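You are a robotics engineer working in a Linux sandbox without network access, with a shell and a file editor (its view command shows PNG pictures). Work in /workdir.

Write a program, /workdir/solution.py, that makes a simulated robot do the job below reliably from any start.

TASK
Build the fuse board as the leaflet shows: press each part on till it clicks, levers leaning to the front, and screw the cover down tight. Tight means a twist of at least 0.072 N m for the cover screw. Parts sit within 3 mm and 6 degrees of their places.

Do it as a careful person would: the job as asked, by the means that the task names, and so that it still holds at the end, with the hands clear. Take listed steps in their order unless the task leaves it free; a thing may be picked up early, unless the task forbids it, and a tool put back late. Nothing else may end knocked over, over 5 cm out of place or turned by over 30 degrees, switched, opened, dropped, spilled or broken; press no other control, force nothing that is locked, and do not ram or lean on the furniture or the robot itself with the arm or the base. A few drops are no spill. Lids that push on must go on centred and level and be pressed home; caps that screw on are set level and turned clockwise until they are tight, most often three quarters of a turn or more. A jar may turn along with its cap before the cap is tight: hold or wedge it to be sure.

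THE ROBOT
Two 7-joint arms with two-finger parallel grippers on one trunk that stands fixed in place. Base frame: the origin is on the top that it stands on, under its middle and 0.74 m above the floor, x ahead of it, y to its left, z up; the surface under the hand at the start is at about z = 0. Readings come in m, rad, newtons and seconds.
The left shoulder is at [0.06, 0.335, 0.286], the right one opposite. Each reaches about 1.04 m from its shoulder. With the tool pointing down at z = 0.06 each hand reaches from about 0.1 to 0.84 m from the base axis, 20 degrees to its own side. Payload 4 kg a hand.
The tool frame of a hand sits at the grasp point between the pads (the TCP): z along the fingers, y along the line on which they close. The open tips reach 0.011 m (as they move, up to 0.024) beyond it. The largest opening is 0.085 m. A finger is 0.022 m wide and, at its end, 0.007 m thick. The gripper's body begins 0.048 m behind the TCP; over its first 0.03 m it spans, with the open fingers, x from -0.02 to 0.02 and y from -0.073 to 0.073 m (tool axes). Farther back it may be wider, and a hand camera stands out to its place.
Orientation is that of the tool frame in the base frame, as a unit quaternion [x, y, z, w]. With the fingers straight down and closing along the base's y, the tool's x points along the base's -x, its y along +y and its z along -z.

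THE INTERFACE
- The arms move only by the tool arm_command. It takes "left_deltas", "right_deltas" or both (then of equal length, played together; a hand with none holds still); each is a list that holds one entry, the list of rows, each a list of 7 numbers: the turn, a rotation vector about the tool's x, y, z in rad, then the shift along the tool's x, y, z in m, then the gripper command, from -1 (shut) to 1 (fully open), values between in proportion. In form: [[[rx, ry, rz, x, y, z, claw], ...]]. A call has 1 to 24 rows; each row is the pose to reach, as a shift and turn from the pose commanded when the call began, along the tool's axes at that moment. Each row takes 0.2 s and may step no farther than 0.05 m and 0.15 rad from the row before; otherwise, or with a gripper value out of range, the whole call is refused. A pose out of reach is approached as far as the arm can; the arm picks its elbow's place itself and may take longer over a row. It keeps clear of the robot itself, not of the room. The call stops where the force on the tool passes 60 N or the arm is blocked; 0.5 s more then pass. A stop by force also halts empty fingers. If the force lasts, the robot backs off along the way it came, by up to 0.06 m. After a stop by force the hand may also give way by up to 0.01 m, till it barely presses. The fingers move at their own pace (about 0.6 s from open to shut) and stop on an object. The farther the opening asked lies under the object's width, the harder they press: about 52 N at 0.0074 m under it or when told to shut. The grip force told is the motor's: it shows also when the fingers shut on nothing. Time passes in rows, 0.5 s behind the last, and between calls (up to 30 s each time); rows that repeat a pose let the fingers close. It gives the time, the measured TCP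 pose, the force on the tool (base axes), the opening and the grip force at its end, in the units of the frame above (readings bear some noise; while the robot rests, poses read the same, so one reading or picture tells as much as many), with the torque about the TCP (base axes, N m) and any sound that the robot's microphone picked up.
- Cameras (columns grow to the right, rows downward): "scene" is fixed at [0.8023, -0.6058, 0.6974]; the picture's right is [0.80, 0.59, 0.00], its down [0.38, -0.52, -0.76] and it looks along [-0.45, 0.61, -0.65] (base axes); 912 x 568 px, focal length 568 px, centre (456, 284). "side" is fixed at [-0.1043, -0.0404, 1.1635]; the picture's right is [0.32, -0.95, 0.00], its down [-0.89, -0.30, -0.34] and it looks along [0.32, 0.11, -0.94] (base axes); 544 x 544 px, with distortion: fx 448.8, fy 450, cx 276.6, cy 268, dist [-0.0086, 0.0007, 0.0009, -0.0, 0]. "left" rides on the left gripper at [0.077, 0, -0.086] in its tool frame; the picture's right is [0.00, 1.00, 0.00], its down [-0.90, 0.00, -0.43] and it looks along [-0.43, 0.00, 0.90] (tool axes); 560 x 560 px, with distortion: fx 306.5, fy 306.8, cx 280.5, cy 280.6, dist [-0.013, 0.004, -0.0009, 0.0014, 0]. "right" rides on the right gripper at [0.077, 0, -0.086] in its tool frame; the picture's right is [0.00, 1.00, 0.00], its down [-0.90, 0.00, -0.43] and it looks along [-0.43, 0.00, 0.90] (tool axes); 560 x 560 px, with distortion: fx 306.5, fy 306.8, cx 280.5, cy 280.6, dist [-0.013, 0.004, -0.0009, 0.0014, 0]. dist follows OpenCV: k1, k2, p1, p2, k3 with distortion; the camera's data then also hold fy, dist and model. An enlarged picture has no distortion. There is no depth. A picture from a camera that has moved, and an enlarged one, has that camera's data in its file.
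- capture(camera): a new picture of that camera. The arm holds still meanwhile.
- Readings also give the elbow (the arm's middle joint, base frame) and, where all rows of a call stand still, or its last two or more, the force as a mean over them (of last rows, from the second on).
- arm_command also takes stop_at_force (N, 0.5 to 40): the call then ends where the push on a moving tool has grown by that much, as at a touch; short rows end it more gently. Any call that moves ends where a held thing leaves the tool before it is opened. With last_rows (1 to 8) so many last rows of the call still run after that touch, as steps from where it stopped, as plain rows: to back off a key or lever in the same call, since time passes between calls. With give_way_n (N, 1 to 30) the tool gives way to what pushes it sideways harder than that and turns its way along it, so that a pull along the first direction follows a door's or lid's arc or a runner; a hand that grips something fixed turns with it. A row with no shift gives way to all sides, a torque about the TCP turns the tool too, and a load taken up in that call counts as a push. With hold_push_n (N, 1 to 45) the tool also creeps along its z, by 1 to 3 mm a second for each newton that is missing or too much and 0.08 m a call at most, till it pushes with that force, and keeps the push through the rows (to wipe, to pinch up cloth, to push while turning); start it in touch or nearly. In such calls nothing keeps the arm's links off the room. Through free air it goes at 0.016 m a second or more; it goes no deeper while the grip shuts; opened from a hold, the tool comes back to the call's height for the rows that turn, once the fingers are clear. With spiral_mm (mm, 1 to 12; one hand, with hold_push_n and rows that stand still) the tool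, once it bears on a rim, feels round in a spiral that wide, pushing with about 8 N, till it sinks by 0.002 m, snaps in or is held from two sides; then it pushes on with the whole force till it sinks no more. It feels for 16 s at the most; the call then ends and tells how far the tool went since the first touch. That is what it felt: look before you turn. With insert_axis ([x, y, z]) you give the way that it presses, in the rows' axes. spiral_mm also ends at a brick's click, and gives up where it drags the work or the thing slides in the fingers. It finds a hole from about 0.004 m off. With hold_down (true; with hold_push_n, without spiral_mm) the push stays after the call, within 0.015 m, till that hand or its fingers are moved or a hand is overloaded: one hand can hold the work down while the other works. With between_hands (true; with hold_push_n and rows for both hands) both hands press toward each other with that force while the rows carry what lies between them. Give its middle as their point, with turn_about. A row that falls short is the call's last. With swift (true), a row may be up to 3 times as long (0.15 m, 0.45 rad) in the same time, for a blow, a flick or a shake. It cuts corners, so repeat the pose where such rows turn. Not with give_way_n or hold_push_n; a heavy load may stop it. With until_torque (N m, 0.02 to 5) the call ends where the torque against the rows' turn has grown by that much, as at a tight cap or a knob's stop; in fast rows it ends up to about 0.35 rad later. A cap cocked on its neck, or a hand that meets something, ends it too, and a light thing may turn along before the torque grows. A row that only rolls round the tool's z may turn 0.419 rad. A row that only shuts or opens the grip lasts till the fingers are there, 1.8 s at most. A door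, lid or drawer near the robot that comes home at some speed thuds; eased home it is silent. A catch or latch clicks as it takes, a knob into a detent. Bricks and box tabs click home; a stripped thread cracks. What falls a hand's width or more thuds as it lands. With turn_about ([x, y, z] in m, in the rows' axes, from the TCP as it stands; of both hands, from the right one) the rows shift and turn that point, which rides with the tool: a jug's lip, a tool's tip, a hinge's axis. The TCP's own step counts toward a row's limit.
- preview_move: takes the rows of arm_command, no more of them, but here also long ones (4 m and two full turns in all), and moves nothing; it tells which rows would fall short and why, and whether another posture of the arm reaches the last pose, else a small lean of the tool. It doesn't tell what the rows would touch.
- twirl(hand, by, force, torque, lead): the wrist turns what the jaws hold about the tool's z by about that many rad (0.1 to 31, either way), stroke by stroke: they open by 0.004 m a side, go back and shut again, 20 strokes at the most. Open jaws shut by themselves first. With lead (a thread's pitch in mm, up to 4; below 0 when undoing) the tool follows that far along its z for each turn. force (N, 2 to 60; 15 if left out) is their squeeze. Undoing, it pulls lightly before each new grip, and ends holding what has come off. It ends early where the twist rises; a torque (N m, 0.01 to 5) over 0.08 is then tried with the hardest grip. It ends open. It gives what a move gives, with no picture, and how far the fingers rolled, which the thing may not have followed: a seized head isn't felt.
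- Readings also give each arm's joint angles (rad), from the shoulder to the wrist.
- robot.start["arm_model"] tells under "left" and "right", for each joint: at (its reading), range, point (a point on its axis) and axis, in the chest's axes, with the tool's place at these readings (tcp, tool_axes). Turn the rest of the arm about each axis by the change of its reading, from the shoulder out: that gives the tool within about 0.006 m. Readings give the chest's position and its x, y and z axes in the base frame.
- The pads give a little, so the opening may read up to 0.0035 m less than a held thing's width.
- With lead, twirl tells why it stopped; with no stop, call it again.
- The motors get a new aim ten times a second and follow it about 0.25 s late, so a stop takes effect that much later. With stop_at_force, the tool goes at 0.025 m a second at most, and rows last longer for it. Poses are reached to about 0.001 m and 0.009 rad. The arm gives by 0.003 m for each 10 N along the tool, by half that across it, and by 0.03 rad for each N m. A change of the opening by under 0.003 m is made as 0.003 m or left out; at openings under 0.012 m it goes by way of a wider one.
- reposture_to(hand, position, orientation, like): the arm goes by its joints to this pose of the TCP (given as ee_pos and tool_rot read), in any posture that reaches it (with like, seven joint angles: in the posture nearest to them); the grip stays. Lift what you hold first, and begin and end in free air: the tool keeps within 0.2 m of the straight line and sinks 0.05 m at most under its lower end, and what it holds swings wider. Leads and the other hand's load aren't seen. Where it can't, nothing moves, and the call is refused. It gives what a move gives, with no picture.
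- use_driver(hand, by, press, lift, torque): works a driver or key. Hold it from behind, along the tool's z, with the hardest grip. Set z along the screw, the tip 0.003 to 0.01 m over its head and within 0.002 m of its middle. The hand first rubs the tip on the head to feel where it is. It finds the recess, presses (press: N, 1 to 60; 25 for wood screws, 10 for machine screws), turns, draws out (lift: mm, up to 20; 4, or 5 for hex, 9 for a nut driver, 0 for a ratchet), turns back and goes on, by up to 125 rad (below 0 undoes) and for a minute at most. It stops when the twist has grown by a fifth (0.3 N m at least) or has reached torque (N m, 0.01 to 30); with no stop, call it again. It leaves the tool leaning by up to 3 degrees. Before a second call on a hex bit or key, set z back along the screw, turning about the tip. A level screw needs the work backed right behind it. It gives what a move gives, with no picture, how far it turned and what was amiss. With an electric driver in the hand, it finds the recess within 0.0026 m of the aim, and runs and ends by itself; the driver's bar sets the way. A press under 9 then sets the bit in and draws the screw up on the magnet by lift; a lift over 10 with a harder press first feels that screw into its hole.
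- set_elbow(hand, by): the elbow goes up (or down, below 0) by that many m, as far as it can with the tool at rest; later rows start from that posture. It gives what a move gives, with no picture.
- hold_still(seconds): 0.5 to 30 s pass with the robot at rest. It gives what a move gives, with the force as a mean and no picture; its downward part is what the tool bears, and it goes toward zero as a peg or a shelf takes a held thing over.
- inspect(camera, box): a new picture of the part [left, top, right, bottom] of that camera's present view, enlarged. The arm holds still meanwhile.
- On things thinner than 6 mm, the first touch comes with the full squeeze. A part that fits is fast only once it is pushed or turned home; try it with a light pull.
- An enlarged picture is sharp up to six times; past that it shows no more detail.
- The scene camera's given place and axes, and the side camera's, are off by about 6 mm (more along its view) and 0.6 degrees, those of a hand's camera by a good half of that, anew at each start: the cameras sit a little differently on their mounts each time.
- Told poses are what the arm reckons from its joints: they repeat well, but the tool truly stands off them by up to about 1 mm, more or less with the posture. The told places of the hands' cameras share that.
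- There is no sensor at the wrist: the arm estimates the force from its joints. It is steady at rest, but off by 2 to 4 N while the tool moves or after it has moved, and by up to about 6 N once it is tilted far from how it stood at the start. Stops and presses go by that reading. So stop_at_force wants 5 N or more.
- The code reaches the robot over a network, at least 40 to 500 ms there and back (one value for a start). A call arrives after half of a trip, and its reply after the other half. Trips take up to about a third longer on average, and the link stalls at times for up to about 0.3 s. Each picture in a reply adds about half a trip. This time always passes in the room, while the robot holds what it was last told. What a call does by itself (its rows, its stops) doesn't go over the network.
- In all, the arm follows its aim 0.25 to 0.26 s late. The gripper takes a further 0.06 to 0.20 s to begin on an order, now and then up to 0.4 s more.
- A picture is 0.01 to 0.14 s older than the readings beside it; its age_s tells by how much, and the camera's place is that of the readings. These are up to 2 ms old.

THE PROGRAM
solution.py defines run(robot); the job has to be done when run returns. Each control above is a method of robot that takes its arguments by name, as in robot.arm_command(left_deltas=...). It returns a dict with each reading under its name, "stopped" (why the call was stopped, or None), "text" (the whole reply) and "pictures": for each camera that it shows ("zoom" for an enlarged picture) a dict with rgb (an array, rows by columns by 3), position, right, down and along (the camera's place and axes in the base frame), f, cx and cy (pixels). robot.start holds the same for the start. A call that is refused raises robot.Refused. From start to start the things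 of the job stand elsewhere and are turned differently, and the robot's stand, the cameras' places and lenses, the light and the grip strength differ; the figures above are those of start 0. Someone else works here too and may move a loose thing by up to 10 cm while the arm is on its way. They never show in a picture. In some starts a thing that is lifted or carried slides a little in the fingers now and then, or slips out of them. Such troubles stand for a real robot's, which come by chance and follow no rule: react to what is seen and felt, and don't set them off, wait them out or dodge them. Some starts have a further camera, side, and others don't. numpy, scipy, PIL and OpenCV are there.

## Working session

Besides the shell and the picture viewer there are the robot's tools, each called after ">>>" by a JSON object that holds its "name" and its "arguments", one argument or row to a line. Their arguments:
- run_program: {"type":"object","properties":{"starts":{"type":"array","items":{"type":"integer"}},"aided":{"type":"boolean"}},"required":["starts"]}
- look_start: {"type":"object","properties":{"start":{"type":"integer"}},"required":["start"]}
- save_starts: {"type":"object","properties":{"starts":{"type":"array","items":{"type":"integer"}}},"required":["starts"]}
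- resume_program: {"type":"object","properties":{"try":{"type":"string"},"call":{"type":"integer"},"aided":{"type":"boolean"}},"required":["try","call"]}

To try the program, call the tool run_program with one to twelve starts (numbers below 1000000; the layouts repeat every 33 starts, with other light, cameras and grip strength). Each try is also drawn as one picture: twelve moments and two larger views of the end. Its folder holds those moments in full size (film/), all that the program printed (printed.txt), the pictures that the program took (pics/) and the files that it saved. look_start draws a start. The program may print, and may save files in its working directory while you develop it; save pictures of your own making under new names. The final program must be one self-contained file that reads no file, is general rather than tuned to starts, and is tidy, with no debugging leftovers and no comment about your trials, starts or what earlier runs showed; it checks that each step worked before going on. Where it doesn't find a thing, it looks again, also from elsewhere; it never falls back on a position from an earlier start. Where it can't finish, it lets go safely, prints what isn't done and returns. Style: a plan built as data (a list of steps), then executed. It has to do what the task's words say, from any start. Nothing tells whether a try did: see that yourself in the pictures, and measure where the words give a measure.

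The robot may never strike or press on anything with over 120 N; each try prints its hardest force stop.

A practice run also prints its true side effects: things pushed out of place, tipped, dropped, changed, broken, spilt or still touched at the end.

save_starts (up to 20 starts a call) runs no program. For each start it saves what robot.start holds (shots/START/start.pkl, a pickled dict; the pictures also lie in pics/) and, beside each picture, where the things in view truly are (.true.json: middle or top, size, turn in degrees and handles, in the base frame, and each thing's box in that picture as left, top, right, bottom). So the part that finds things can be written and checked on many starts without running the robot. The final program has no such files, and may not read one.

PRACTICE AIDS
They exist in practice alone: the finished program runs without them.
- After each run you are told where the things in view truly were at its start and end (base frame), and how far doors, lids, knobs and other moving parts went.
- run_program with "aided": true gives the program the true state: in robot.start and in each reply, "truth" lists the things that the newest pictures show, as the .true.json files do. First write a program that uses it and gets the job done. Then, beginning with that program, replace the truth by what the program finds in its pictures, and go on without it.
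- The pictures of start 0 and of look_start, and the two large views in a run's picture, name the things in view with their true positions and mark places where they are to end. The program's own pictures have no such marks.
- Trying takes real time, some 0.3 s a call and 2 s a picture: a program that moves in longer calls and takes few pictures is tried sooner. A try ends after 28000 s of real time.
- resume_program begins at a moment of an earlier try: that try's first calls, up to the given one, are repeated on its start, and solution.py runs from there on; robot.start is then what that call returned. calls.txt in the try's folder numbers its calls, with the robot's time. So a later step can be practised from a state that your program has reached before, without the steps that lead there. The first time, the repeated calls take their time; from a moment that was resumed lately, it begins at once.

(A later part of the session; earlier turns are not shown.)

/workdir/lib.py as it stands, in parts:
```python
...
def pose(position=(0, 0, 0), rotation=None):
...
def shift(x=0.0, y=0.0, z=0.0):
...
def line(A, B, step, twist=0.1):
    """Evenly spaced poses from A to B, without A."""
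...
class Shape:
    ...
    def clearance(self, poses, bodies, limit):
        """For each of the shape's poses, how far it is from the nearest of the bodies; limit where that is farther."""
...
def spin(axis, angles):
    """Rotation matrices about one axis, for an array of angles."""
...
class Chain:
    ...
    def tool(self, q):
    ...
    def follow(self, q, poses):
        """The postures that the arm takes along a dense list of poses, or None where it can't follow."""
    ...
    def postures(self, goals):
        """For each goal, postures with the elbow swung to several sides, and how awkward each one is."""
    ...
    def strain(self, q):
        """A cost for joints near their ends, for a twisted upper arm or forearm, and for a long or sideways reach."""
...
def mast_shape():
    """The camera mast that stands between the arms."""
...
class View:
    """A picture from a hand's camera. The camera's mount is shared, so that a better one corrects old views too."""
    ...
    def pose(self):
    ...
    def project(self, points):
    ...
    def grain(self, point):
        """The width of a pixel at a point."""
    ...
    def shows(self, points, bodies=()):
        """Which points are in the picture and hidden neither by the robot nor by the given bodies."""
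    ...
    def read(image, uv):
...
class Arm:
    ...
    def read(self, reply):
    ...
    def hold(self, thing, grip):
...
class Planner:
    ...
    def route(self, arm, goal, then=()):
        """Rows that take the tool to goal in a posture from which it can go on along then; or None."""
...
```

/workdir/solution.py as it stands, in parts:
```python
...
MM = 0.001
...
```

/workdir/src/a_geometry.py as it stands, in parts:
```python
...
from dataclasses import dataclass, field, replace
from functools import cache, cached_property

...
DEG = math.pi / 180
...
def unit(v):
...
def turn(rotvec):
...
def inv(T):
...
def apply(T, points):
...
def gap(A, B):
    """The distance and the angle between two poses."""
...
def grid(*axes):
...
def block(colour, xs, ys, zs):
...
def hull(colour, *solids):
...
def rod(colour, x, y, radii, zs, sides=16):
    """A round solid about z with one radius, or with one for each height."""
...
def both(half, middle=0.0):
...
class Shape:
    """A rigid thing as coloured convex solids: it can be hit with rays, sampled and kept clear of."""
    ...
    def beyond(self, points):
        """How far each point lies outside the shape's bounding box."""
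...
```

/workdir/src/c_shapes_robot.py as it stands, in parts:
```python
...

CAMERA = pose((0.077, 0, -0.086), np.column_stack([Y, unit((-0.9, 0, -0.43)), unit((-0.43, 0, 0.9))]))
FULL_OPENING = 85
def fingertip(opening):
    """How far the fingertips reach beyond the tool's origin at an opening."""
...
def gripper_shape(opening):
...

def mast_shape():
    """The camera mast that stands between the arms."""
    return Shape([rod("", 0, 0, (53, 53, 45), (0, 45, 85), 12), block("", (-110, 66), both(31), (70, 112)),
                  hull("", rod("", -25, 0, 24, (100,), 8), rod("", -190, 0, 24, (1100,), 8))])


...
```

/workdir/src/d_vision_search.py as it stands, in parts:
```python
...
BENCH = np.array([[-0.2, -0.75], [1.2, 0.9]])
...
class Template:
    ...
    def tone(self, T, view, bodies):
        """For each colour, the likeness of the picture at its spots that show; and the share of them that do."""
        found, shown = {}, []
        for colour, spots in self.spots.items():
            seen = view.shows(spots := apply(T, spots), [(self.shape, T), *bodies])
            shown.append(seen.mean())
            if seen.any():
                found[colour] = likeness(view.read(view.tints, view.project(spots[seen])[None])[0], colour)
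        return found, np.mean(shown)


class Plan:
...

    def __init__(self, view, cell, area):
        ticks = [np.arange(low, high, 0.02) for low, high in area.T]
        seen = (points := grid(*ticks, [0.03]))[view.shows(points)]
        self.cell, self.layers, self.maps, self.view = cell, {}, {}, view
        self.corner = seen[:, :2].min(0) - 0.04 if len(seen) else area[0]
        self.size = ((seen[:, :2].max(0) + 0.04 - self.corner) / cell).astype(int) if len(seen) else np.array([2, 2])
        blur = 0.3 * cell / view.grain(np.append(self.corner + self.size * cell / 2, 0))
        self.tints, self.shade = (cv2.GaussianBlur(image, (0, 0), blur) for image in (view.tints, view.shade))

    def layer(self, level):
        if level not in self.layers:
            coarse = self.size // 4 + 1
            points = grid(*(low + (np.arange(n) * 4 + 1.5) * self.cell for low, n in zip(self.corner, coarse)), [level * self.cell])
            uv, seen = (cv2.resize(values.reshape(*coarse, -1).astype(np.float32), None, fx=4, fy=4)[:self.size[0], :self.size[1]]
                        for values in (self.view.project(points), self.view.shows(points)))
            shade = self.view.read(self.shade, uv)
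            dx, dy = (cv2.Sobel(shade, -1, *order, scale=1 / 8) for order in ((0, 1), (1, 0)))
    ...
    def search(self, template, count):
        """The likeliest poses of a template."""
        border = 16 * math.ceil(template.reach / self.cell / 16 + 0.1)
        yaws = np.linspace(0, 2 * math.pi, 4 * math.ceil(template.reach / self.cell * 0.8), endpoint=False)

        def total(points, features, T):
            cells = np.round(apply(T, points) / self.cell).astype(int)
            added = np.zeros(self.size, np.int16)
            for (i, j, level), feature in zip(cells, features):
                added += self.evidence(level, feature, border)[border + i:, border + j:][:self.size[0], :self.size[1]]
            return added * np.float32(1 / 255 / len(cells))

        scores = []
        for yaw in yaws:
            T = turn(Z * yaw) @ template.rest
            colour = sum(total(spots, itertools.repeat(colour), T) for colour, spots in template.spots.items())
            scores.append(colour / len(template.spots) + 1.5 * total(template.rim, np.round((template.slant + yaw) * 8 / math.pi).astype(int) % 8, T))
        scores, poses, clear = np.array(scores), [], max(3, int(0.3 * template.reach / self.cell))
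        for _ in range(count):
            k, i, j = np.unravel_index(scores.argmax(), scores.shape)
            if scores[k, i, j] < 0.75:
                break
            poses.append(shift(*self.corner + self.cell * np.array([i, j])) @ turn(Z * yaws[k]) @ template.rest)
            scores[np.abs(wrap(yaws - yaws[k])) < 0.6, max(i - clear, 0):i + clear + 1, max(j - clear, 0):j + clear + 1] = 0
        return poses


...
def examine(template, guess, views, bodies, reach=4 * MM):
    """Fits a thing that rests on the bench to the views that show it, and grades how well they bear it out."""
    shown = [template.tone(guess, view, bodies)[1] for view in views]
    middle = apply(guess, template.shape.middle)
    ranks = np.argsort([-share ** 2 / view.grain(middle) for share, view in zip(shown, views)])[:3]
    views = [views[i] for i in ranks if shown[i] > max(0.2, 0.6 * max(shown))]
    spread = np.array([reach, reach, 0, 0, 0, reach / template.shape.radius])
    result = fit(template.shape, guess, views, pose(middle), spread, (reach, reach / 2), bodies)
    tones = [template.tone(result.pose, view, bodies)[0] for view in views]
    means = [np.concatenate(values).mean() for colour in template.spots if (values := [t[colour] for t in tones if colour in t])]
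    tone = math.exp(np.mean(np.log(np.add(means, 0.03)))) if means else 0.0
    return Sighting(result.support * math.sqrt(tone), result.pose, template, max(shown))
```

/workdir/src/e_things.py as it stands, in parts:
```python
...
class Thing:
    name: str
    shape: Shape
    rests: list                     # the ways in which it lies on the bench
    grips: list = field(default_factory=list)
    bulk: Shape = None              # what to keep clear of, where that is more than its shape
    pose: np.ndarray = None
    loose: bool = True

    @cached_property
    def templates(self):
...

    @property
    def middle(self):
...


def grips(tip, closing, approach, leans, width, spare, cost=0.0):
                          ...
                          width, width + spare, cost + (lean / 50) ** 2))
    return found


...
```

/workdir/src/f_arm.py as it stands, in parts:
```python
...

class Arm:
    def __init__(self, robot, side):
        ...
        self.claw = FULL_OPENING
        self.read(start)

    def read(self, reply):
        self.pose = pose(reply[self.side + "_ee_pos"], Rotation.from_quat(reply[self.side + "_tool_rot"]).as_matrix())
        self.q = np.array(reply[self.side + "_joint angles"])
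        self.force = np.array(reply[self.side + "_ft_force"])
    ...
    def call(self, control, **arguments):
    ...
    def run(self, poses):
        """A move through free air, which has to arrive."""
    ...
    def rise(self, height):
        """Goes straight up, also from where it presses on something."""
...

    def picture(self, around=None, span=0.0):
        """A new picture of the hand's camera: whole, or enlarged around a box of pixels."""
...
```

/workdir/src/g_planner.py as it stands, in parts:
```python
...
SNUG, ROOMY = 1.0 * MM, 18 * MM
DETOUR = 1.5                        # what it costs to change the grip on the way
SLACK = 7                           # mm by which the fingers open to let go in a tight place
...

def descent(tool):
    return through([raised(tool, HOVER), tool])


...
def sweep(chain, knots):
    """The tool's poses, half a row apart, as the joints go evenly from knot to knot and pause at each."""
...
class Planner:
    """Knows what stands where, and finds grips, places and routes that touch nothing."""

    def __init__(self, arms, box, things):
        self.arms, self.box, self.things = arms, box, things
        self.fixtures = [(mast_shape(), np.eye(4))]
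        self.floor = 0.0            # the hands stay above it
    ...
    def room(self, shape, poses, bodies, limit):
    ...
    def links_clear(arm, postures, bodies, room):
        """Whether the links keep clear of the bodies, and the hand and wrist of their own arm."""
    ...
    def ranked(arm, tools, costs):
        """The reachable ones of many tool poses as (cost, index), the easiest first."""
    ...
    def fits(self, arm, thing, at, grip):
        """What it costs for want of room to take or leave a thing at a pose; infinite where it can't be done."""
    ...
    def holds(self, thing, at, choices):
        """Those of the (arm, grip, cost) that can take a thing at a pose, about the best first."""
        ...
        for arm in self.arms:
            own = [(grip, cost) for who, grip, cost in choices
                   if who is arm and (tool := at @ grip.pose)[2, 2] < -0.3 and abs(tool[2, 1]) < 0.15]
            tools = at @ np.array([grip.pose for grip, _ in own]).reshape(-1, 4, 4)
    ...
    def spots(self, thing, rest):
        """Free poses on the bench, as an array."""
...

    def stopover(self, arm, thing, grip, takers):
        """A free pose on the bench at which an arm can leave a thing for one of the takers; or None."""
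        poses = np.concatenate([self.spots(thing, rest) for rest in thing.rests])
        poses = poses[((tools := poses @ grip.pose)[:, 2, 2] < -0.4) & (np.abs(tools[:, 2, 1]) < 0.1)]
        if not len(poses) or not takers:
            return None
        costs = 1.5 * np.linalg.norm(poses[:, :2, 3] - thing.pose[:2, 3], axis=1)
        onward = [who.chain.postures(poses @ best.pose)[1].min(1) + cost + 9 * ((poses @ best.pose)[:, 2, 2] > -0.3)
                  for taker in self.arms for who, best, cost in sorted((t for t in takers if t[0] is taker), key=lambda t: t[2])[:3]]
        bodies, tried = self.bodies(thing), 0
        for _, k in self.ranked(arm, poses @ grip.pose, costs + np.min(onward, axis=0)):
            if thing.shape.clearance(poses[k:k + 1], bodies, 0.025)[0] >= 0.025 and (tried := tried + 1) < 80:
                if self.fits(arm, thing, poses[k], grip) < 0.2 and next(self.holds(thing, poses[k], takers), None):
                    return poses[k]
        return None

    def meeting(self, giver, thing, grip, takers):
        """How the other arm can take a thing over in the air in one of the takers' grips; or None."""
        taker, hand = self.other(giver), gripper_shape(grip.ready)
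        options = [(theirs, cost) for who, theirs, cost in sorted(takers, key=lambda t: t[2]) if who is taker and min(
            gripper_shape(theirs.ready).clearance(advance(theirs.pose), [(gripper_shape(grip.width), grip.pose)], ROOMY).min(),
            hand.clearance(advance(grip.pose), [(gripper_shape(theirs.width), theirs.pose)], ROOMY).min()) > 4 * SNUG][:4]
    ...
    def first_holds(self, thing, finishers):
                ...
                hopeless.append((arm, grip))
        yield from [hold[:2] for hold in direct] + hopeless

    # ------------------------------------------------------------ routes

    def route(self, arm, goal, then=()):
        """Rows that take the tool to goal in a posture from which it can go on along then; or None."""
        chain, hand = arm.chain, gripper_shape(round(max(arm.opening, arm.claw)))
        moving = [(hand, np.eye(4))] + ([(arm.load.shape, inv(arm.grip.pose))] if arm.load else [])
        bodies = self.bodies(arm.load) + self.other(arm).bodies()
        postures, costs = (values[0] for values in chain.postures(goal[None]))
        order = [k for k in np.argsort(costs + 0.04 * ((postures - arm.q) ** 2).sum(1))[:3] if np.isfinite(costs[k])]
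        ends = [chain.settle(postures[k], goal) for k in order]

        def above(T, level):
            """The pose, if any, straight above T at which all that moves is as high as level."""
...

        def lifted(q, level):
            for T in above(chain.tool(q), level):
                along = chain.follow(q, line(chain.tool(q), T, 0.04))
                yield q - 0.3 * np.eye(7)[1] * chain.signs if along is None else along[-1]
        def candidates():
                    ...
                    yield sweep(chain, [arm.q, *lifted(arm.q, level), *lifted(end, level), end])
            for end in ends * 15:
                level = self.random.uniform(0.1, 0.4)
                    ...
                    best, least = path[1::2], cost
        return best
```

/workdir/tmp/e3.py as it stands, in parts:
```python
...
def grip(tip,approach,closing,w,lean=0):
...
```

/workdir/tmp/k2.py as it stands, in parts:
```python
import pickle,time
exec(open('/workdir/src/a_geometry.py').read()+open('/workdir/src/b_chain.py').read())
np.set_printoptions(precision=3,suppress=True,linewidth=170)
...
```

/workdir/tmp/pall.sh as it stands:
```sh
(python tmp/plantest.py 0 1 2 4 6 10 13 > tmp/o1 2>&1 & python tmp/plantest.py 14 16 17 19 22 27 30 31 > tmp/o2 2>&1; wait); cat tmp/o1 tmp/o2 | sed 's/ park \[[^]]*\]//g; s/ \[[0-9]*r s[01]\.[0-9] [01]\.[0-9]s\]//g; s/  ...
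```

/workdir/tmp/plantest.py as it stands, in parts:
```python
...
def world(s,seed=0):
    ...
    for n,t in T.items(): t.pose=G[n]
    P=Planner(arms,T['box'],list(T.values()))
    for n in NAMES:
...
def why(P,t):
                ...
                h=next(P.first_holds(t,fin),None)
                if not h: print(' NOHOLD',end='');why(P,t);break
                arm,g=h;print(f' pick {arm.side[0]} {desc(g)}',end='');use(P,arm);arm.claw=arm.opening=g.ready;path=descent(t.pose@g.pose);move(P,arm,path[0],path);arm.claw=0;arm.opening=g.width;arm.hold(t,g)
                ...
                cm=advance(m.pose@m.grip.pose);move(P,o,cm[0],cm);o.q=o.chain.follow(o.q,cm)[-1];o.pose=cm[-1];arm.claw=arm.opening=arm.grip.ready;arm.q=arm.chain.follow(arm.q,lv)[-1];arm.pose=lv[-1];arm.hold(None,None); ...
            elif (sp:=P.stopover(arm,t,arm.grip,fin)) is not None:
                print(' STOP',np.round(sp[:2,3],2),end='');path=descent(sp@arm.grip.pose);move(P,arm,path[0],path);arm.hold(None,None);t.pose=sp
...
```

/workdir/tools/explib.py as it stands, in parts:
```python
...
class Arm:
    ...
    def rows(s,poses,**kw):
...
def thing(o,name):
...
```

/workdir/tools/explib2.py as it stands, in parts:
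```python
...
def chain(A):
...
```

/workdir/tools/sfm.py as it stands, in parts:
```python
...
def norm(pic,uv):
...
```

```bash
cd /workdir; python - <<'E'
p='src/g_planner.py';s=open(p).read()
s=s.replace("DETOUR = 1.5 ","DETOUR = 2.5 ")
a=s.index('    def stopover(');b=s.index('    def meeting(')
s=s[:a]+'''    def stopover(self, arm, thing, grip, takers):
        """A free pose on the bench at which an arm can leave a thing for one of the takers; or None."""
        poses, costs, bodies = [], [], self.bodies(thing)
        for rest in thing.rests:
            able = sorted((t for t in takers if from_above(rest @ t[1].pose)), key=lambda t: t[2] + 2.5 * (rest @ t[1].pose)[2, 2])
            if able and from_above(rest @ grip.pose):
                poses += list(spots := self.spots(thing, rest))
                costs += list(np.min([who.chain.postures(spots @ theirs.pose)[1].min(1) + cost for taker in self.arms
                                      for who, theirs, cost in [t for t in able if t[0] is taker][:2]], axis=0))
        poses = np.array(poses).reshape(-1, 4, 4)
        costs += 1.5 * np.linalg.norm(poses[:, :2, 3] - thing.pose[:2, 3], axis=1) + np.full(len(poses), 0.0)
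        free = (poses[k] for _, k in self.ranked(arm, poses @ grip.pose, costs) if thing.shape.clearance(poses[k:k + 1], bodies, 0.025)[0] >= 0.025)
        return next((at for at in itertools.islice(free, 150)
                     if self.fits(arm, thing, at, grip) < 0.1 and next(self.holds(thing, at, takers), None)), None)

    def turners(self, thing, finishers):
        """All (arm, grip, cost) with which a thing can be set down the way up in which one of the finishers can take it."""
        rests = [rest for rest in thing.rests if any(from_above(rest @ grip.pose) for _, grip, _ in finishers)]
        return [(arm, grip, grip.cost) for arm in self.arms for grip in thing.grips if any(from_above(rest @ grip.pose) for rest in rests)]

'''+s[b:]
s=s.replace("costs += 1.5 * np.linalg.norm(poses[:, :2, 3] - thing.pose[:2, 3], axis=1) + np.full(len(poses), 0.0)","costs = np.add(costs, 1.5 * np.linalg.norm(poses[:, :2, 3] - thing.pose[:2, 3], axis=1))")
s=s.replace('''            own = [(grip, cost) for who, grip, cost in choices
                   if who is arm and (tool := at @ grip.pose)[2, 2] < -0.3 and abs(tool[2, 1]) < 0.15]''','''            own = [(grip, cost) for who, grip, cost in choices if who is arm and from_above(at @ grip.pose)]''')
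s=s.replace('''def descent(tool):''','''def from_above(tool):
    """Whether the fingers point down enough, and shut level enough, to work on the bench."""
    return tool[2, 2] < -0.4 and abs(tool[2, 1]) < 0.15


def descent(tool):''')
a=s.index('            for end in ends * 15:');b=s.index('        return best')
s=s[:a]+'''            for end in ends * 20:
                first, last = (lifted(q, self.random.uniform(0.1, 0.35), self.random.normal(0, 0.06, 2)) for q in (arm.q, end))
                detour = [(arm.q + end + arm.parked) / 3 + self.random.normal(0, 0.4, 7)][:self.random.integers(2)]
                yield sweep(chain, [arm.q, *first, *detour, *last, end])

        def crowding(path):
            """A cost for passing close to things; infinite where it is too close."""
            away = np.minimum(*(np.linalg.norm(path[:, :3, 3] - T[:3, 3], axis=1) + 0.05 * np.linalg.norm(path[:, :3, :3] - T[:3, :3], axis=(1, 2))
                                for T in (arm.pose, goal)))
            rooms = np.min([self.room(shape, path @ at, bodies, ROOMY) for shape, at in moving], axis=0)
            wanted = min(rooms[[0, -1]].min(), 4 * MM) - 2 * MM + 0.2 * away
            return math.inf if np.any(rooms < np.minimum(wanted / 2, 6 * MM)) else 3 * (np.minimum(wanted, ROOMY) - rooms).max().clip(0) / ROOMY

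        best, least = None, math.inf
        for tried, path in enumerate(candidates()):
            if least < costs.min() + 0.5 + 0.05 * tried:
                break
            cost = 0.003 * len(path) + crowding(path)
            if cost < least and (along := chain.follow(arm.q, np.array([*path, *then]))) is not None:
                if (cost := cost + chain.strain(along[len(path) - 1])) < least and self.links_clear(arm, along[1::2], bodies, 8 * MM):
                    best, least = path[1::2], cost
'''+s[b:]
s=s.replace('''        def lifted(q, level):
            for T in above(chain.tool(q), level):
                along = chain.follow(q, line(chain.tool(q), T, 0.04))''','''        def lifted(q, level, aside=(0, 0)):
            for T in above(chain.tool(q), level):
                along = chain.follow(q, line(chain.tool(q), shift(*aside) @ T, 0.04))''')
s=s.replace('''        yield from [hold[:2] for hold in direct] + hopeless
''','''        yield from [hold[:2] for hold in direct] + hopeless

    def blocker(self, thing):
        """A loose part that keeps the hands from a thing, or None."""
        everyway = [(arm, grip, grip.cost) for arm in self.arms for grip in thing.grips]
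        near = [other for other in self.things if other.loose and other is not thing and other.pose is not None]
        for other in sorted(near, key=lambda other: np.linalg.norm(other.middle - thing.middle) - other.shape.radius)[:4]:
            without = Planner(self.arms, self.box, [kept for kept in self.things if kept is not other], self.fixtures)
            if next(without.holds(thing, thing.pose, everyway), None):
                return other
        return None
''')
s=s.replace('''    def __init__(self, arms, box, things):
        self.arms, self.box, self.things = arms, box, things
        self.fixtures = [(mast_shape(), np.eye(4))]''','''    def __init__(self, arms, box, things, fixtures):
        self.arms, self.box, self.things, self.fixtures = arms, box, things, fixtures''')
open(p,'w').write(s)
p='tmp/plantest.py';s=open(p).read()
s=s.replace("list(T.values()))","list(T.values()),[(mast_shape(),np.eye(4))])")
s=s.replace("elif (sp:=P.stopover(arm,t,arm.grip,fin)) is not None:","elif (sp:=P.stopover(arm,t,arm.grip,fin)) is not None or (sp:=P.stopover(arm,t,arm.grip,P.turners(t,fin))) is not None:")
s=s.replace("why(P,t);break","print(getattr(P.blocker(t),'name',None),end='');break")
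open(p,'w').write(s)
E
bash tmp/pall.sh
```

```text
START 0
 main iso pick r w50 c2.5 STOP [ 0.32 -0.29] pick r w45 c0.4 =4.8s
 earth le pick r w45 c0.8 STOP [ 0.46 -0.08] pick r w45 c0.0 =2.2s
 busbar pick l w10 c0.1 STOP [ 0.32 -0.05] pick r w10 c0.0 =2.9s
START 1
 main iso pick r w50 c2.5 STOP [ 0.61 -0.21] pick r w45 c0.6 =5.7s
START 2
 main iso pick l w45 c0.4  NOROUTE  NOROUTE =10.5s
START 4
 main iso pick l w45 c2.2 STOP [ 0.52 -0.12] pick r w45 c0.4 =7.6s
 earth le pick l w50 c2.5 STOP [ 0.32 -0.15] pick r w45 c0.8 STOP [ 0.36 -0.12] pick r w45 c0.0 =4.5s
 yellow b pick l w45 c0.1 STOP [ 0.36 -0.12] pick r w45 c0.2 =2.1s
START 6
 main iso NOHOLDblue breaker =2.4s
 yellow b pick l w45 c0.4 STOP [ 0.43 -0.29] pick r w45 c0.2 =2.4s
START 10
 green te pick r w25 c0.0 MEET [ 0.4  -0.03  0.27] [46r s0.3 3.3s] =4.9s
 main iso pick l w45 c2.2 STOP [ 0.52 -0.23] pick l w45 c0.4 =3.9s
 yellow b pick l w45 c0.0 STOP [ 0.29 -0.05] pick r w45 c0.2 =2.4s
 busbar pick l w10 c0.7 STOP [ 0.32 -0.08] pick r w10 c0.0 =4.2s
START 13
 main iso pick l w45 c1.4 STOP [0.5  0.06] pick r w45 c0.0 =4.3s
 yellow b pick l w45 c0.0 STOP [ 0.36 -0.08] pick r w45 c0.2 =1.5s
 busbar pick l w10 c0.1 STOP [0.29 0.02] pick r w10 c0.0 =2.6s
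START 14
 main iso pick l w45 c0.4  NOROUTE  NOROUTE =9.1s
 earth le pick l w45 c1.4 STOP [ 0.57 -0.12] pick r w45 c0.0 =2.8s
 grey bre pick l w18 c1.5 STOP [ 0.29 -0.01] pick r w45 c0.2 =4.3s
 yellow b pick l w45 c0.2  NOROUTE =5.1s
START 16
 main iso pick l w45 c1.4 STOP [0.43 0.2 ] pick l w45 c0.0 =4.4s
 busbar NOHOLDcover =1.1s
START 17
 main iso pick l w50 c2.5 STOP [ 0.5  -0.18] pick r w45 c0.4 =7.9s
 earth le pick l w45 c0.4 [51r s1.0 2.2s]  NOROUTE =8.0s
 blue bre pick l w18 c1.5 STOP [ 0.4  -0.08] pick r w45 c0.2 =4.0s
 grey bre pick l w45 c0.0 STOP [ 0.36 -0.12] pick r w45 c0.2 =2.3s
 yellow b pick l w45 c0.1 STOP [ 0.4  -0.19] pick r w45 c0.2 =2.1s
 busbar pick l w10 c0.4 [29r s2.2 0.5s] STOP [ 0.32 -0.08] pick r w10 c0.0 =4.1s
START 19
 main iso NOHOLDNone =3.2s
 earth le pick r w45 c0.4 STOP [ 0.46 -0.01] pick r w45 c0.0 =2.3s
START 22
 main iso pick l w50 c2.5 STOP [ 0.23 -0.23] pick r w45 c0.4 =5.8s
 earth le pick l w50 c2.5 STOP [ 0.36 -0.13] pick r w45 c1.4 STOP [ 0.36 -0.08] pick r w45 c0.0 =6.3s
 busbar pick r w10 c2.4 MEET [0.4  0.14 0.21] =2.8s
 fuse boa pick r w56 c0.8 STOP [ 0.26 -0.01] pick l w56 c0.0 =4.8s
START 27
 main iso pick r w50 c2.5 STOP [0.44 0.02] pick r w45 c0.4 =3.8s
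 earth le pick r w50 c2.5 STOP [0.08 0.15] pick r w45 c1.4 STOP [ 0.43 -0.01] pick r w45 c0.0 =4.9s
START 30
 main iso pick l w45 c2.2 STOP [ 0.54 -0.14] pick l w45 c0.8 =3.2s
 earth le pick r w45 c0.4 STOP [ 0.4  -0.19] pick r w45 c0.0 =2.4s
 grey bre pick l w45 c0.0 STOP [ 0.36 -0.12] pick r w45 c0.2 =1.6s
 yellow b pick l w45 c0.0 STOP [ 0.26 -0.01] pick r w45 c0.2 =1.4s
 green br pick l w45 c0.8 STOP [0.22 0.02] pick r w45 c0.2 =1.5s
 busbar pick l w10 c1.3 =1.3s
START 31
 main iso pick r w50 c2.5 STOP [0.02 0.23] pick l w45 c0.8 =4.7s
 earth le pick r w45 c0.4 STOP [ 0.43 -0.19] pick r w45 c0.0 =1.7s
 grey bre pick l w45 c0.0 STOP [ 0.26 -0.01] pick r w45 c0.2 =1.7s
 yellow b pick l w45 c0.0 STOP [ 0.32 -0.08] pick r w45 c0.2 =1.9s
 green br pick l w18 c1.5 STOP [ 0.26 -0.01] pick r w45 c0.2 =2.3s
 busbar pick l w10 c1.3 =1.8s
```

```bash
cd /workdir; df -h . | tail -1; du -sh runs; ls runs/016_start0/pics | tr '\n' ' '; cat runs/016_start0/pics/005_right.json; grep -n capture runs/016_start0/calls.txt | head -4; free -g | head -2
```

```text
/dev/vda        252G  2.4G   79G   3% /
663M	runs
000_left.json 000_left.png 000_right.json 000_right.png 000_scene.json 000_scene.png 000_side.json 000_side.png 005_right.json 005_right.png 009_right.json 009_right.png 015_left.json 015_left.png 017_left.json 017_left.png 019_left.json 019_left.png 020_scene.json 020_scene.png 024_left.json 024_left.png 031_left.json 031_left.png 040_left.json 040_left.png 041_left.json 041_left.png 045_left.json 045_left.png 052_right.json 052_right.png 056_right.json 056_right.png 060_right.json 060_right.png 066_right.json 066_right.png 067_right.json 067_right.png {"position": [0.4047, -0.3747, 0.0837], "right": [-0.0331, -0.9995, 0.0002], "down": [-0.7017, 0.0234, 0.712], "along": [-0.7117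, 0.0234, -0.7021], "f": 306.5, "cx": 280.5, "cy": 280.6, "fy": 306.8, "dist": [-0.013, 0.004, -0.0009, 0.0014, 0], "model": "radial", "age_s": 0.023}4:4 10.6 s capture
7:7 14.0 s capture
11:11 36.1 s capture
13:13 37.6 s capture
               total        used        free      shared  buff/cache   available
Mem:               3           0           3           0           0           3
```

```bash
cd /workdir; python - <<'E'
p='src/d_vision_search.py';s=open(p).read()
s=s.replace('''    def __init__(self, view, cell, area):
        ticks = [np.arange(low, high, 0.02) for low, high in area.T]
        seen = (points := grid(*ticks, [0.03]))[view.shows(points)]
        self.cell, self.layers, self.maps, self.view = cell, {}, {}, view
        self.corner = seen[:, :2].min(0) - 0.04 if len(seen) else area[0]
        self.size = ((seen[:, :2].max(0) + 0.04 - self.corner) / cell).astype(int) if len(seen) else np.array([2, 2])
        blur = 0.3 * cell / view.grain(np.append(self.corner + self.size * cell / 2, 0))
        self.tints, self.shade = (cv2.GaussianBlur(image, (0, 0), blur) for image in (view.tints, view.shade))

    def layer(self, level):
        if level not in self.layers:
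            coarse = self.size // 4 + 1
            points = grid(*(low + (np.arange(n) * 4 + 1.5) * self.cell for low, n in zip(self.corner, coarse)), [level * self.cell])
            uv, seen = (cv2.resize(values.reshape(*coarse, -1).astype(np.float32), None, fx=4, fy=4)[:self.size[0], :self.size[1]]
                        for values in (self.view.project(points), self.view.shows(points)))
''','''    def __init__(self, view, cell, middle, span, bodies):
        self.view, self.cell, self.layers, self.maps = view, cell, {}, {}
        self.corner, self.size = middle[:2] - span, np.full(2, 4 * math.ceil(span / cell / 2))
        blur = 0.3 * cell / view.grain(middle)
        self.tints, self.shade = (cv2.GaussianBlur(image, (0, 0), blur) for image in (view.tints, view.shade))
        self.vacant = self.spread(lambda points: np.all([shape.beyond(apply(inv(T), points)) > 0 for shape, T in bodies]
                                                        + [np.ones(len(points))], axis=0), 5 * MM) > 0.5

    def spread(self, function, height):
        """A smooth function of points, over the whole plan."""
        ticks = (np.arange(self.size[0] // 4) * 4 + 1.5) * self.cell
        values = function(grid(self.corner[0] + ticks, self.corner[1] + ticks, [height]))
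        return cv2.resize(values.reshape(len(ticks), len(ticks), -1).astype(np.float32), None, fx=4, fy=4)

    def layer(self, level):
        if level not in self.layers:
            uv, seen = (self.spread(function, level * self.cell) for function in (self.view.project, self.view.shows))
''')
s=s.replace("scores, poses, clear = np.array(scores), []","scores, poses, clear = np.array(scores) * self.vacant, []")
s=s.replace('''    shown = [template.tone(guess, view, bodies)[1] for view in views]
    middle = apply(guess, template.shape.middle)
''','''    middle = apply(guess, template.shape.middle)
    shown = [view.shows(apply(guess, template.rim[::3]), bodies).mean() for view in views]
''')
s=s.replace("tones = [template.tone(result.pose, view, bodies)[0] for view in views]","tones = [template.tone(result.pose, view, bodies) for view in views]")
s=s.replace('''of the picture at its spots that show; and the share of them that do."""
        found, shown = {}, []''','''of the picture at its spots that show."""
        found = {}''').replace("            shown.append(seen.mean())\n","").replace("        return found, np.mean(shown)","        return found")
open(p,'w').write(s)
p='src/c_shapes_robot.py';s=open(p).read()
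s=s.replace('''    return Shape([rod("", 0, 0, (53, 53, 45), (0, 45, 85), 12), block("", (-110, 66), both(31), (70, 112)),
                  hull("", rod("", -25, 0, 24, (100,), 8), rod("", -190, 0, 24, (1100,), 8))])''','''    return [Shape([rod("", 0, 0, (53, 53, 45), (0, 45, 85), 12)]),
            Shape([block("", (-110, 66), both(31), (70, 112)), hull("", rod("", -25, 0, 24, (100,), 8), rod("", -190, 0, 24, (1100,), 8))])]''').replace("def mast_shape():","def mast_shapes():")
open(p,'w').write(s)
p='tmp/plantest.py';s=open(p).read()
s=s.replace("[(mast_shape(),np.eye(4))]","[(m,np.eye(4)) for m in mast_shapes()]")
open(p,'w').write(s)
E
cat > src/h_pilot.py <<'E'


# ---------------------------------------------------------------- moving about

def eye_pose(eye, target, heading):
    """The tool pose from which the hand's camera, on the side of heading, sees target well clear of the fingers."""
    ahead = unit(np.subtract(target, eye))
    side = unit(np.cross(ahead, (math.cos(heading), math.sin(heading), 0)))
    return pose(eye, np.column_stack([np.cross(side, ahead), side, ahead])) @ turn(Y * 8 * DEG) @ pose(-CAMERA)


class Pilot:
    """Takes the arms along planned routes, one at a time."""

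    def __init__(self, planner):
        self.planner = planner
        self.trails = {arm: [] for arm in planner.arms}

    def drive(self, arm, goal, then=()):
        """Tells whether there was a route."""
        if (rows := self.planner.route(arm, goal, then)) is None:
            return False
        if len(rows) > 6:
            self.trails[arm] = [*rows[-2::-1], arm.pose]
        arm.run(rows)
        return True

    def retrace(self, arm):
        """Backs out of a tight place by the way that the arm came."""
        trail, self.trails[arm] = self.trails[arm], []
        if trail and gap(arm.pose, trail[0])[0] < 0.05:
            arm.run([*line(arm.pose, trail[0], 0.02), *trail])

    def park(self, arm):
        """Takes an arm up and aside, and straightens out its joints if they have wound up."""
        goal = arm.chain.tool(arm.parked)
        if gap(arm.pose, goal)[0] > 0.02 and not self.drive(arm, goal):
            self.retrace(arm)
            if not self.drive(arm, goal):
                arm.rise(max(0.42 - arm.pose[2, 3], 0))
        if np.abs(arm.q - arm.parked).max() > 0.7 and arm.pose[2, 3] > 0.38:
            arm.reposture(goal, arm.parked)

    def travel(self, arm, goal, then=(), alone=True):
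        """Brings the tool to goal, the other arm out of the way first. Tells whether there was a route."""
        if alone:
            self.park(self.planner.other(arm))
        if self.drive(arm, goal, then):
            return True
        self.park(arm)
        return self.drive(arm, goal, then)

    def overlook(self, arms, target, distance, headings=np.arange(12) * 30 * DEG):
        """Brings one of the arms' cameras to look down on target. Gives that arm, or None."""
        sights = [(-Z, 0.0)] + [(spin(Z, angle * DEG) @ spin(Y, tilt * DEG) @ -Z, tilt / 40) for tilt in (20, 40) for angle in range(0, 360, 45)]
        tools = np.array([eye_pose(target - distance * sight, target, heading) for sight, _ in sights for heading in headings])
        costs, bodies = np.repeat([cost for _, cost in sights], len(headings)), self.planner.bodies()
        tools, costs = (values[self.planner.room(gripper_shape(FULL_OPENING), tools, bodies, 0.03) >= 0.03] for values in (tools, costs))
        ranks = sorted((cost, i, k) for i, arm in enumerate(arms) for cost, k in self.planner.ranked(arm, tools, costs))
        reachable = ((arms[i], tools[k]) for _, i, k in ranks if self.planner.reaches(arms[i], tools[k:k + 1]))
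        return next((arm for arm, tool in itertools.islice(reachable, 3) if self.travel(arm, tool)), None)
E
cat > src/i_scout.py <<'E'


# ---------------------------------------------------------------- looking

SURVEY_FLOOR = 0.41                 # till the bench is known, the hands stay above this
WIDE_VIEWS = [                      # arm, camera's place, what it looks at, heading in degrees
    (1, (0.38, -0.13, 0.55), (0.2, -0.13, 0), 20), (1, (0.47, -0.22, 0.55), (0.5, -0.22, 0), 10),
    (1, (0.42, -0.43, 0.55), (0.3, -0.38, 0), -15), (0, (0.4, 0.52, 0.55), (0.22, 0.54, 0), 25),
    (0, (0.46, 0.42, 0.55), (0.48, 0.42, 0), 10), (0, (0.4, 0.13, 0.55), (0.24, 0.13, 0), -25),
    (0, (0.55, 0.08, 0.57), (0.78, 0, 0), -20)]
FOUND = 0.33                        # the grade from which a sighting counts
BOX_SPREAD = np.array([4 * MM, 4 * MM, 4 * MM, 0.01, 0.01, 0.02])
GRIP_SPREAD = np.array([3 * MM, 0.6 * MM, 3 * MM, 0.012, 0.1, 0.012])


class Scout:
    """Keeps the poses of the things up to date from the hands' pictures."""

    def __init__(self, planner, pilot):
        self.planner, self.pilot, self.box = planner, pilot, planner.box

    def look(self, arm, at=None, span=0.0):
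        """A view from an arm's camera; enlarged to span around a point, if one is given."""
        robot = [body for each in self.planner.arms for body in each.bodies()] + [(shape, np.eye(4)) for shape in mast_shapes()]
        if at is None:
            return View(arm.picture(), arm.mount, robot)
        whole = View(arm.last_picture, arm.mount)
        whole.told = arm.pose @ arm.camera
        half = np.clip(span / whole.grain(at), 47, 270)
        return View(arm.picture(np.clip(whole.project(at), half, whole.size - half), half), arm.mount, robot)

    def vacant(self, thing, at, *without):
        """Whether a thing at a pose would be clear of all else that is known."""
        return thing.shape.clearance(at[None], self.planner.bodies(thing, *without), SNUG)[0] > -3.5 * MM

    def find(self, things, areas, views):
        """Searches areas (view, middle, span) for things and gives each its best sighting that is vacant. Tells those found."""
        sightings, bodies = [], self.planner.bodies(*things)
        for view, middle, span in areas:
            plans = cache(partial(Plan, view, middle=middle, span=span, bodies=bodies))
            for thing in things:
                for template in thing.templates:
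                    known = [] if thing.pose is None or abs(thing.pose[2] @ template.rest[2] - 1) > 0.1 else [thing.pose]
                    for guess in known + plans(template.cell).search(template, 3):
                        if self.vacant(thing, guess, *things) and not any(
                                other is thing and np.all(np.less(gap(guess, seen.pose), (2 * template.cell, 0.12))) for seen, other in sightings):
                            sightings.append((examine(template, guess, views, bodies, 2 * template.cell), thing))
        missing = list(things)
        for seen, thing in sorted(sightings, key=lambda pair: -pair[0].grade):
            if thing in missing and seen.grade > FOUND and self.vacant(thing, seen.pose, *missing):
                thing.pose, thing.seen = seen.pose, seen
                missing.remove(thing)
        return [thing for thing in things if thing not in missing]

    def refine(self, thing, views):
        seen = examine(thing.seen.template, thing.pose, views, self.planner.bodies(thing), 3 * MM)
        if seen.grade > FOUND:
            thing.pose, thing.seen = seen.pose, seen
        return seen

    def sight_box(self, view, spread=BOX_SPREAD, reaches=(3 * MM, 1.5 * MM, MM)):
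        """The box as one view shows it, with all the errors of that view."""
        return fit(self.box.shape, self.box.pose, [view], self.box.pose, spread, reaches, self.planner.bodies(self.box))

    def calibrate(self, views):
        """Finds how the cameras truly sit on the hands, from (arm, view) of the box."""
        for reaches in ((10 * MM, 6 * MM, 3 * MM, 2 * MM), (3 * MM, 2 * MM, MM)):
            fits = [(arm, view, self.sight_box(view, 2 * BOX_SPREAD, reaches)) for arm, view in views
                    if view.shows(apply(self.box.pose, self.box.shape.vertices)).mean() > 0.6]
            sightings = [(arm.side, view.told, inv(view.pose) @ seen.pose, seen.doubt) for arm, view, seen in fits if seen.support > 0.45]
            self.box.pose = calibrate(self.box.pose, sightings, {arm.side: arm.mount for arm in self.planner.arms})

    def fence(self):
        """Keeps the hands from the board behind the things and the wall at their side, and notes where the bench surely is."""
        points = np.vstack([apply(T, shape.vertices) for shape, T in self.planner.bodies()[len(self.planner.fixtures):]] + [np.zeros(3)])
        self.planner.bench = ConvexHull(points[:, :2]).equations
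        local = apply(inv(self.box.pose), points[:-1]) / MM
        back, left = max(local[:, 1].max(), 400), local[:, 0].min() - 150
        self.planner.fixtures += [(Shape([solid]), self.box.pose) for solid in (
            block("", both(1500), (back, back + 200), (0, SURVEY_FLOOR / MM)), block("", (left - 300, left), both(1500), (0, 1500)))]
        self.planner.floor = 0.0

    def survey(self):
        """Finds all things from above and calibrates the cameras on the box."""
        planner, arms, areas, views = self.planner, self.planner.arms, [], []
        for arm in arms:
            arm.claw = FULL_OPENING
            arm.rise(max(SURVEY_FLOOR + 0.04 - arm.pose[2, 3], 0))
        planner.floor = SURVEY_FLOOR

        def take(arm, target):
            views.append((arm, view := self.look(arm)))
            areas.append((view, np.array(target), 0.32))

        for index, eye, target, heading in WIDE_VIEWS:
            if self.pilot.travel(arms[index], eye_pose(eye, target, heading * DEG)):
                take(arms[index], target)
        for view, middle, span in areas:
            last = self.box.seen
            if self.find([self.box], [(view, middle, span)], [view]) and last and last.grade * last.shown > self.box.seen.grade * self.box.seen.shown:
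                self.box.pose, self.box.seen = last.pose, last
        if self.box.pose is None:
            raise Stuck("the box can't be found")
        self.calibrate(views)
        others = [thing for thing in planner.things if thing is not self.box and thing.rests]
        for group in ([t for t in others if t.shape.radius > 0.15], [t for t in others if t.shape.radius <= 0.15]):
            self.find(group, areas, [view for _, view in views])
        self.fence()
        for arm in arms:
            bearing = math.atan2(*(self.box.middle - arm.chain.shoulder)[1::-1])
            for angle in (-85, 85, 0):
                if self.pilot.overlook([arm], self.box.middle, 0.25, bearing + (angle + np.array([0, -15, 15])) * DEG):
                    views.append((arm, self.look(arm)))
        self.calibrate(views)
        for thing in others:
            if thing.pose is None:
                self.search(thing)
            else:
                self.refine(thing, [view for _, view in views])

    def search(self, thing):
        """Looks for a thing from many places, first near to where it was last."""
        known = [other.middle for other in self.planner.things if other.pose is not None and other.loose]
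        start, thing.pose = thing.middle if thing.pose is not None else np.median(known, axis=0), None
        places = grid(*(np.arange(low, high, 0.2) for low, high in BENCH.T), [0.02])
        places = places[(places[:, :2] @ self.planner.bench[:, :2].T + self.planner.bench[:, 2]).max(1) < 0.12]
        for place in [start * (1, 1, 0) + 0.02 * Z, *places[np.argsort(np.linalg.norm(places - start, axis=1))]]:
            if arm := self.pilot.overlook([arm for arm in self.planner.arms if not arm.load], place, 0.33):
                view = self.look(arm)
                self.review(view, thing)
                if self.find([thing], [(view, place, 0.22)], [view]):
                    return
        raise Stuck(f"the {thing.name} can't be found")

    def review(self, view, *without):
        """Checks the loose things that a view shows, and follows those that have been moved."""
        for thing in self.planner.things:
            if thing.loose and thing.pose is not None and thing.seen and thing not in without and view.shows(thing.middle[None])[0]:
                here = examine(thing.seen.template, thing.pose, [view], self.planner.bodies(thing), 3 * MM)
                if here.shown > 0.7 and here.grade < 0.7 * FOUND:
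                    before = thing.pose, thing.seen
                    if self.find([thing], [(view, thing.middle, 0.13)], [view]) and thing.seen.grade < 1.5 * FOUND:
                        thing.pose, thing.seen = before

    def respot(self, arm, thing):
        """Looks at a thing on the bench anew. Tells whether it is in the picture."""
        view = self.look(arm)
        self.review(view, thing)
        return bool(self.find([thing], [(view, thing.middle, 0.12)], [view])) and self.refine(thing, [view]).shown > 0.4

    def sense_load(self, arm, view):
        """Finds how a held thing sits between the pads."""
        thing, pads = arm.load, arm.pose @ shift(z=(fingertip(arm.grip.width) - 8) * MM)
        bodies = self.planner.bodies(thing)

        def settled(x=0.0, z=0.0, angle=0.0):
            guess = pads @ shift(x, 0, z) @ turn(Y * angle) @ inv(pads) @ thing.pose
            return fit(thing.shape, guess, [view], pads, GRIP_SPREAD, (4 * MM, 2 * MM, MM), bodies)

        best = settled()
        if best.support < 0.65:
            best = max([best, *itertools.starmap(settled, grid([-7 * MM, 0, 7 * MM], [-7 * MM, 0, 7 * MM], np.arange(-2, 3) * 0.2))],
                       key=lambda seen: seen.support)
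        arm.hold(thing, replace(arm.grip, pose=inv(best.pose) @ arm.pose))
        return best.support
E
python - <<'E'
p='/workdir/src/c_shapes_robot.py';s=open(p).read()
s=s.replace("CAMERA = pose((0.077, 0, -0.086), np.column_stack([Y, unit((-0.9, 0, -0.43)), unit((-0.43, 0, 0.9))]))","CAMERA = np.array([0.077, 0, -0.086])")
open(p,'w').write(s)
p='/workdir/src/a_geometry.py';s=open(p).read()
s=s.replace("import cache, cached_property","import cache, cached_property, partial")
open(p,'w').write(s)
p='/workdir/src/e_things.py';s=open(p).read()
s=s.replace("    loose: bool = True\n","    loose: bool = True\n    seen: Sighting = None           # how it was last found on the bench\n")
open(p,'w').write(s)
p='/workdir/src/f_arm.py';s=open(p).read()
s=s.replace('''class Arm:''','''class Stuck(Exception):
    """The job can't be finished."""


class Arm:''')
s=s.replace('''        self.read(start)

''','''        self.read(start)
        self.lens = start["pictures"][side]
        self.camera = inv(self.pose) @ View(self.lens, self.mount).told

''')
a=s.index('    def picture(')
s=s[:a]+'''    def reposture(self, goal, posture):
        self.call("reposture_to", hand=self.side, position=goal[:3, 3].tolist(), like=posture.tolist(),
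                  orientation=Rotation.from_matrix(goal[:3, :3]).as_quat().tolist())

    def picture(self, point=None, span=0.0):
        """A new picture of the hand's camera: whole, or enlarged to a span on each side of a point."""
        if point is None:
            return self.call("capture", camera=self.side)["pictures"][self.side]
        whole = View(self.lens, self.mount)
        whole.told = self.pose @ self.camera
        half = np.clip(span / whole.grain(point), whole.size / 12, whole.size / 2)
        middle = np.clip(whole.project(point), half, whole.size - half)
        return self.call("inspect", camera=self.side, box=[round(v) for v in (*middle - half, *middle + half)])["pictures"]["zoom"]
'''
open(p,'w').write(s)
p='/workdir/src/i_scout.py';s=open(p).read()
a=s.index('        if at is None:\n            return View(arm.picture()');b=s.index('    def vacant(')
s=s[:a]+"        return View(arm.picture(at, span), arm.mount, robot)\n\n"+s[b:]
open(p,'w').write(s)
E
```

```text
(no output)
```

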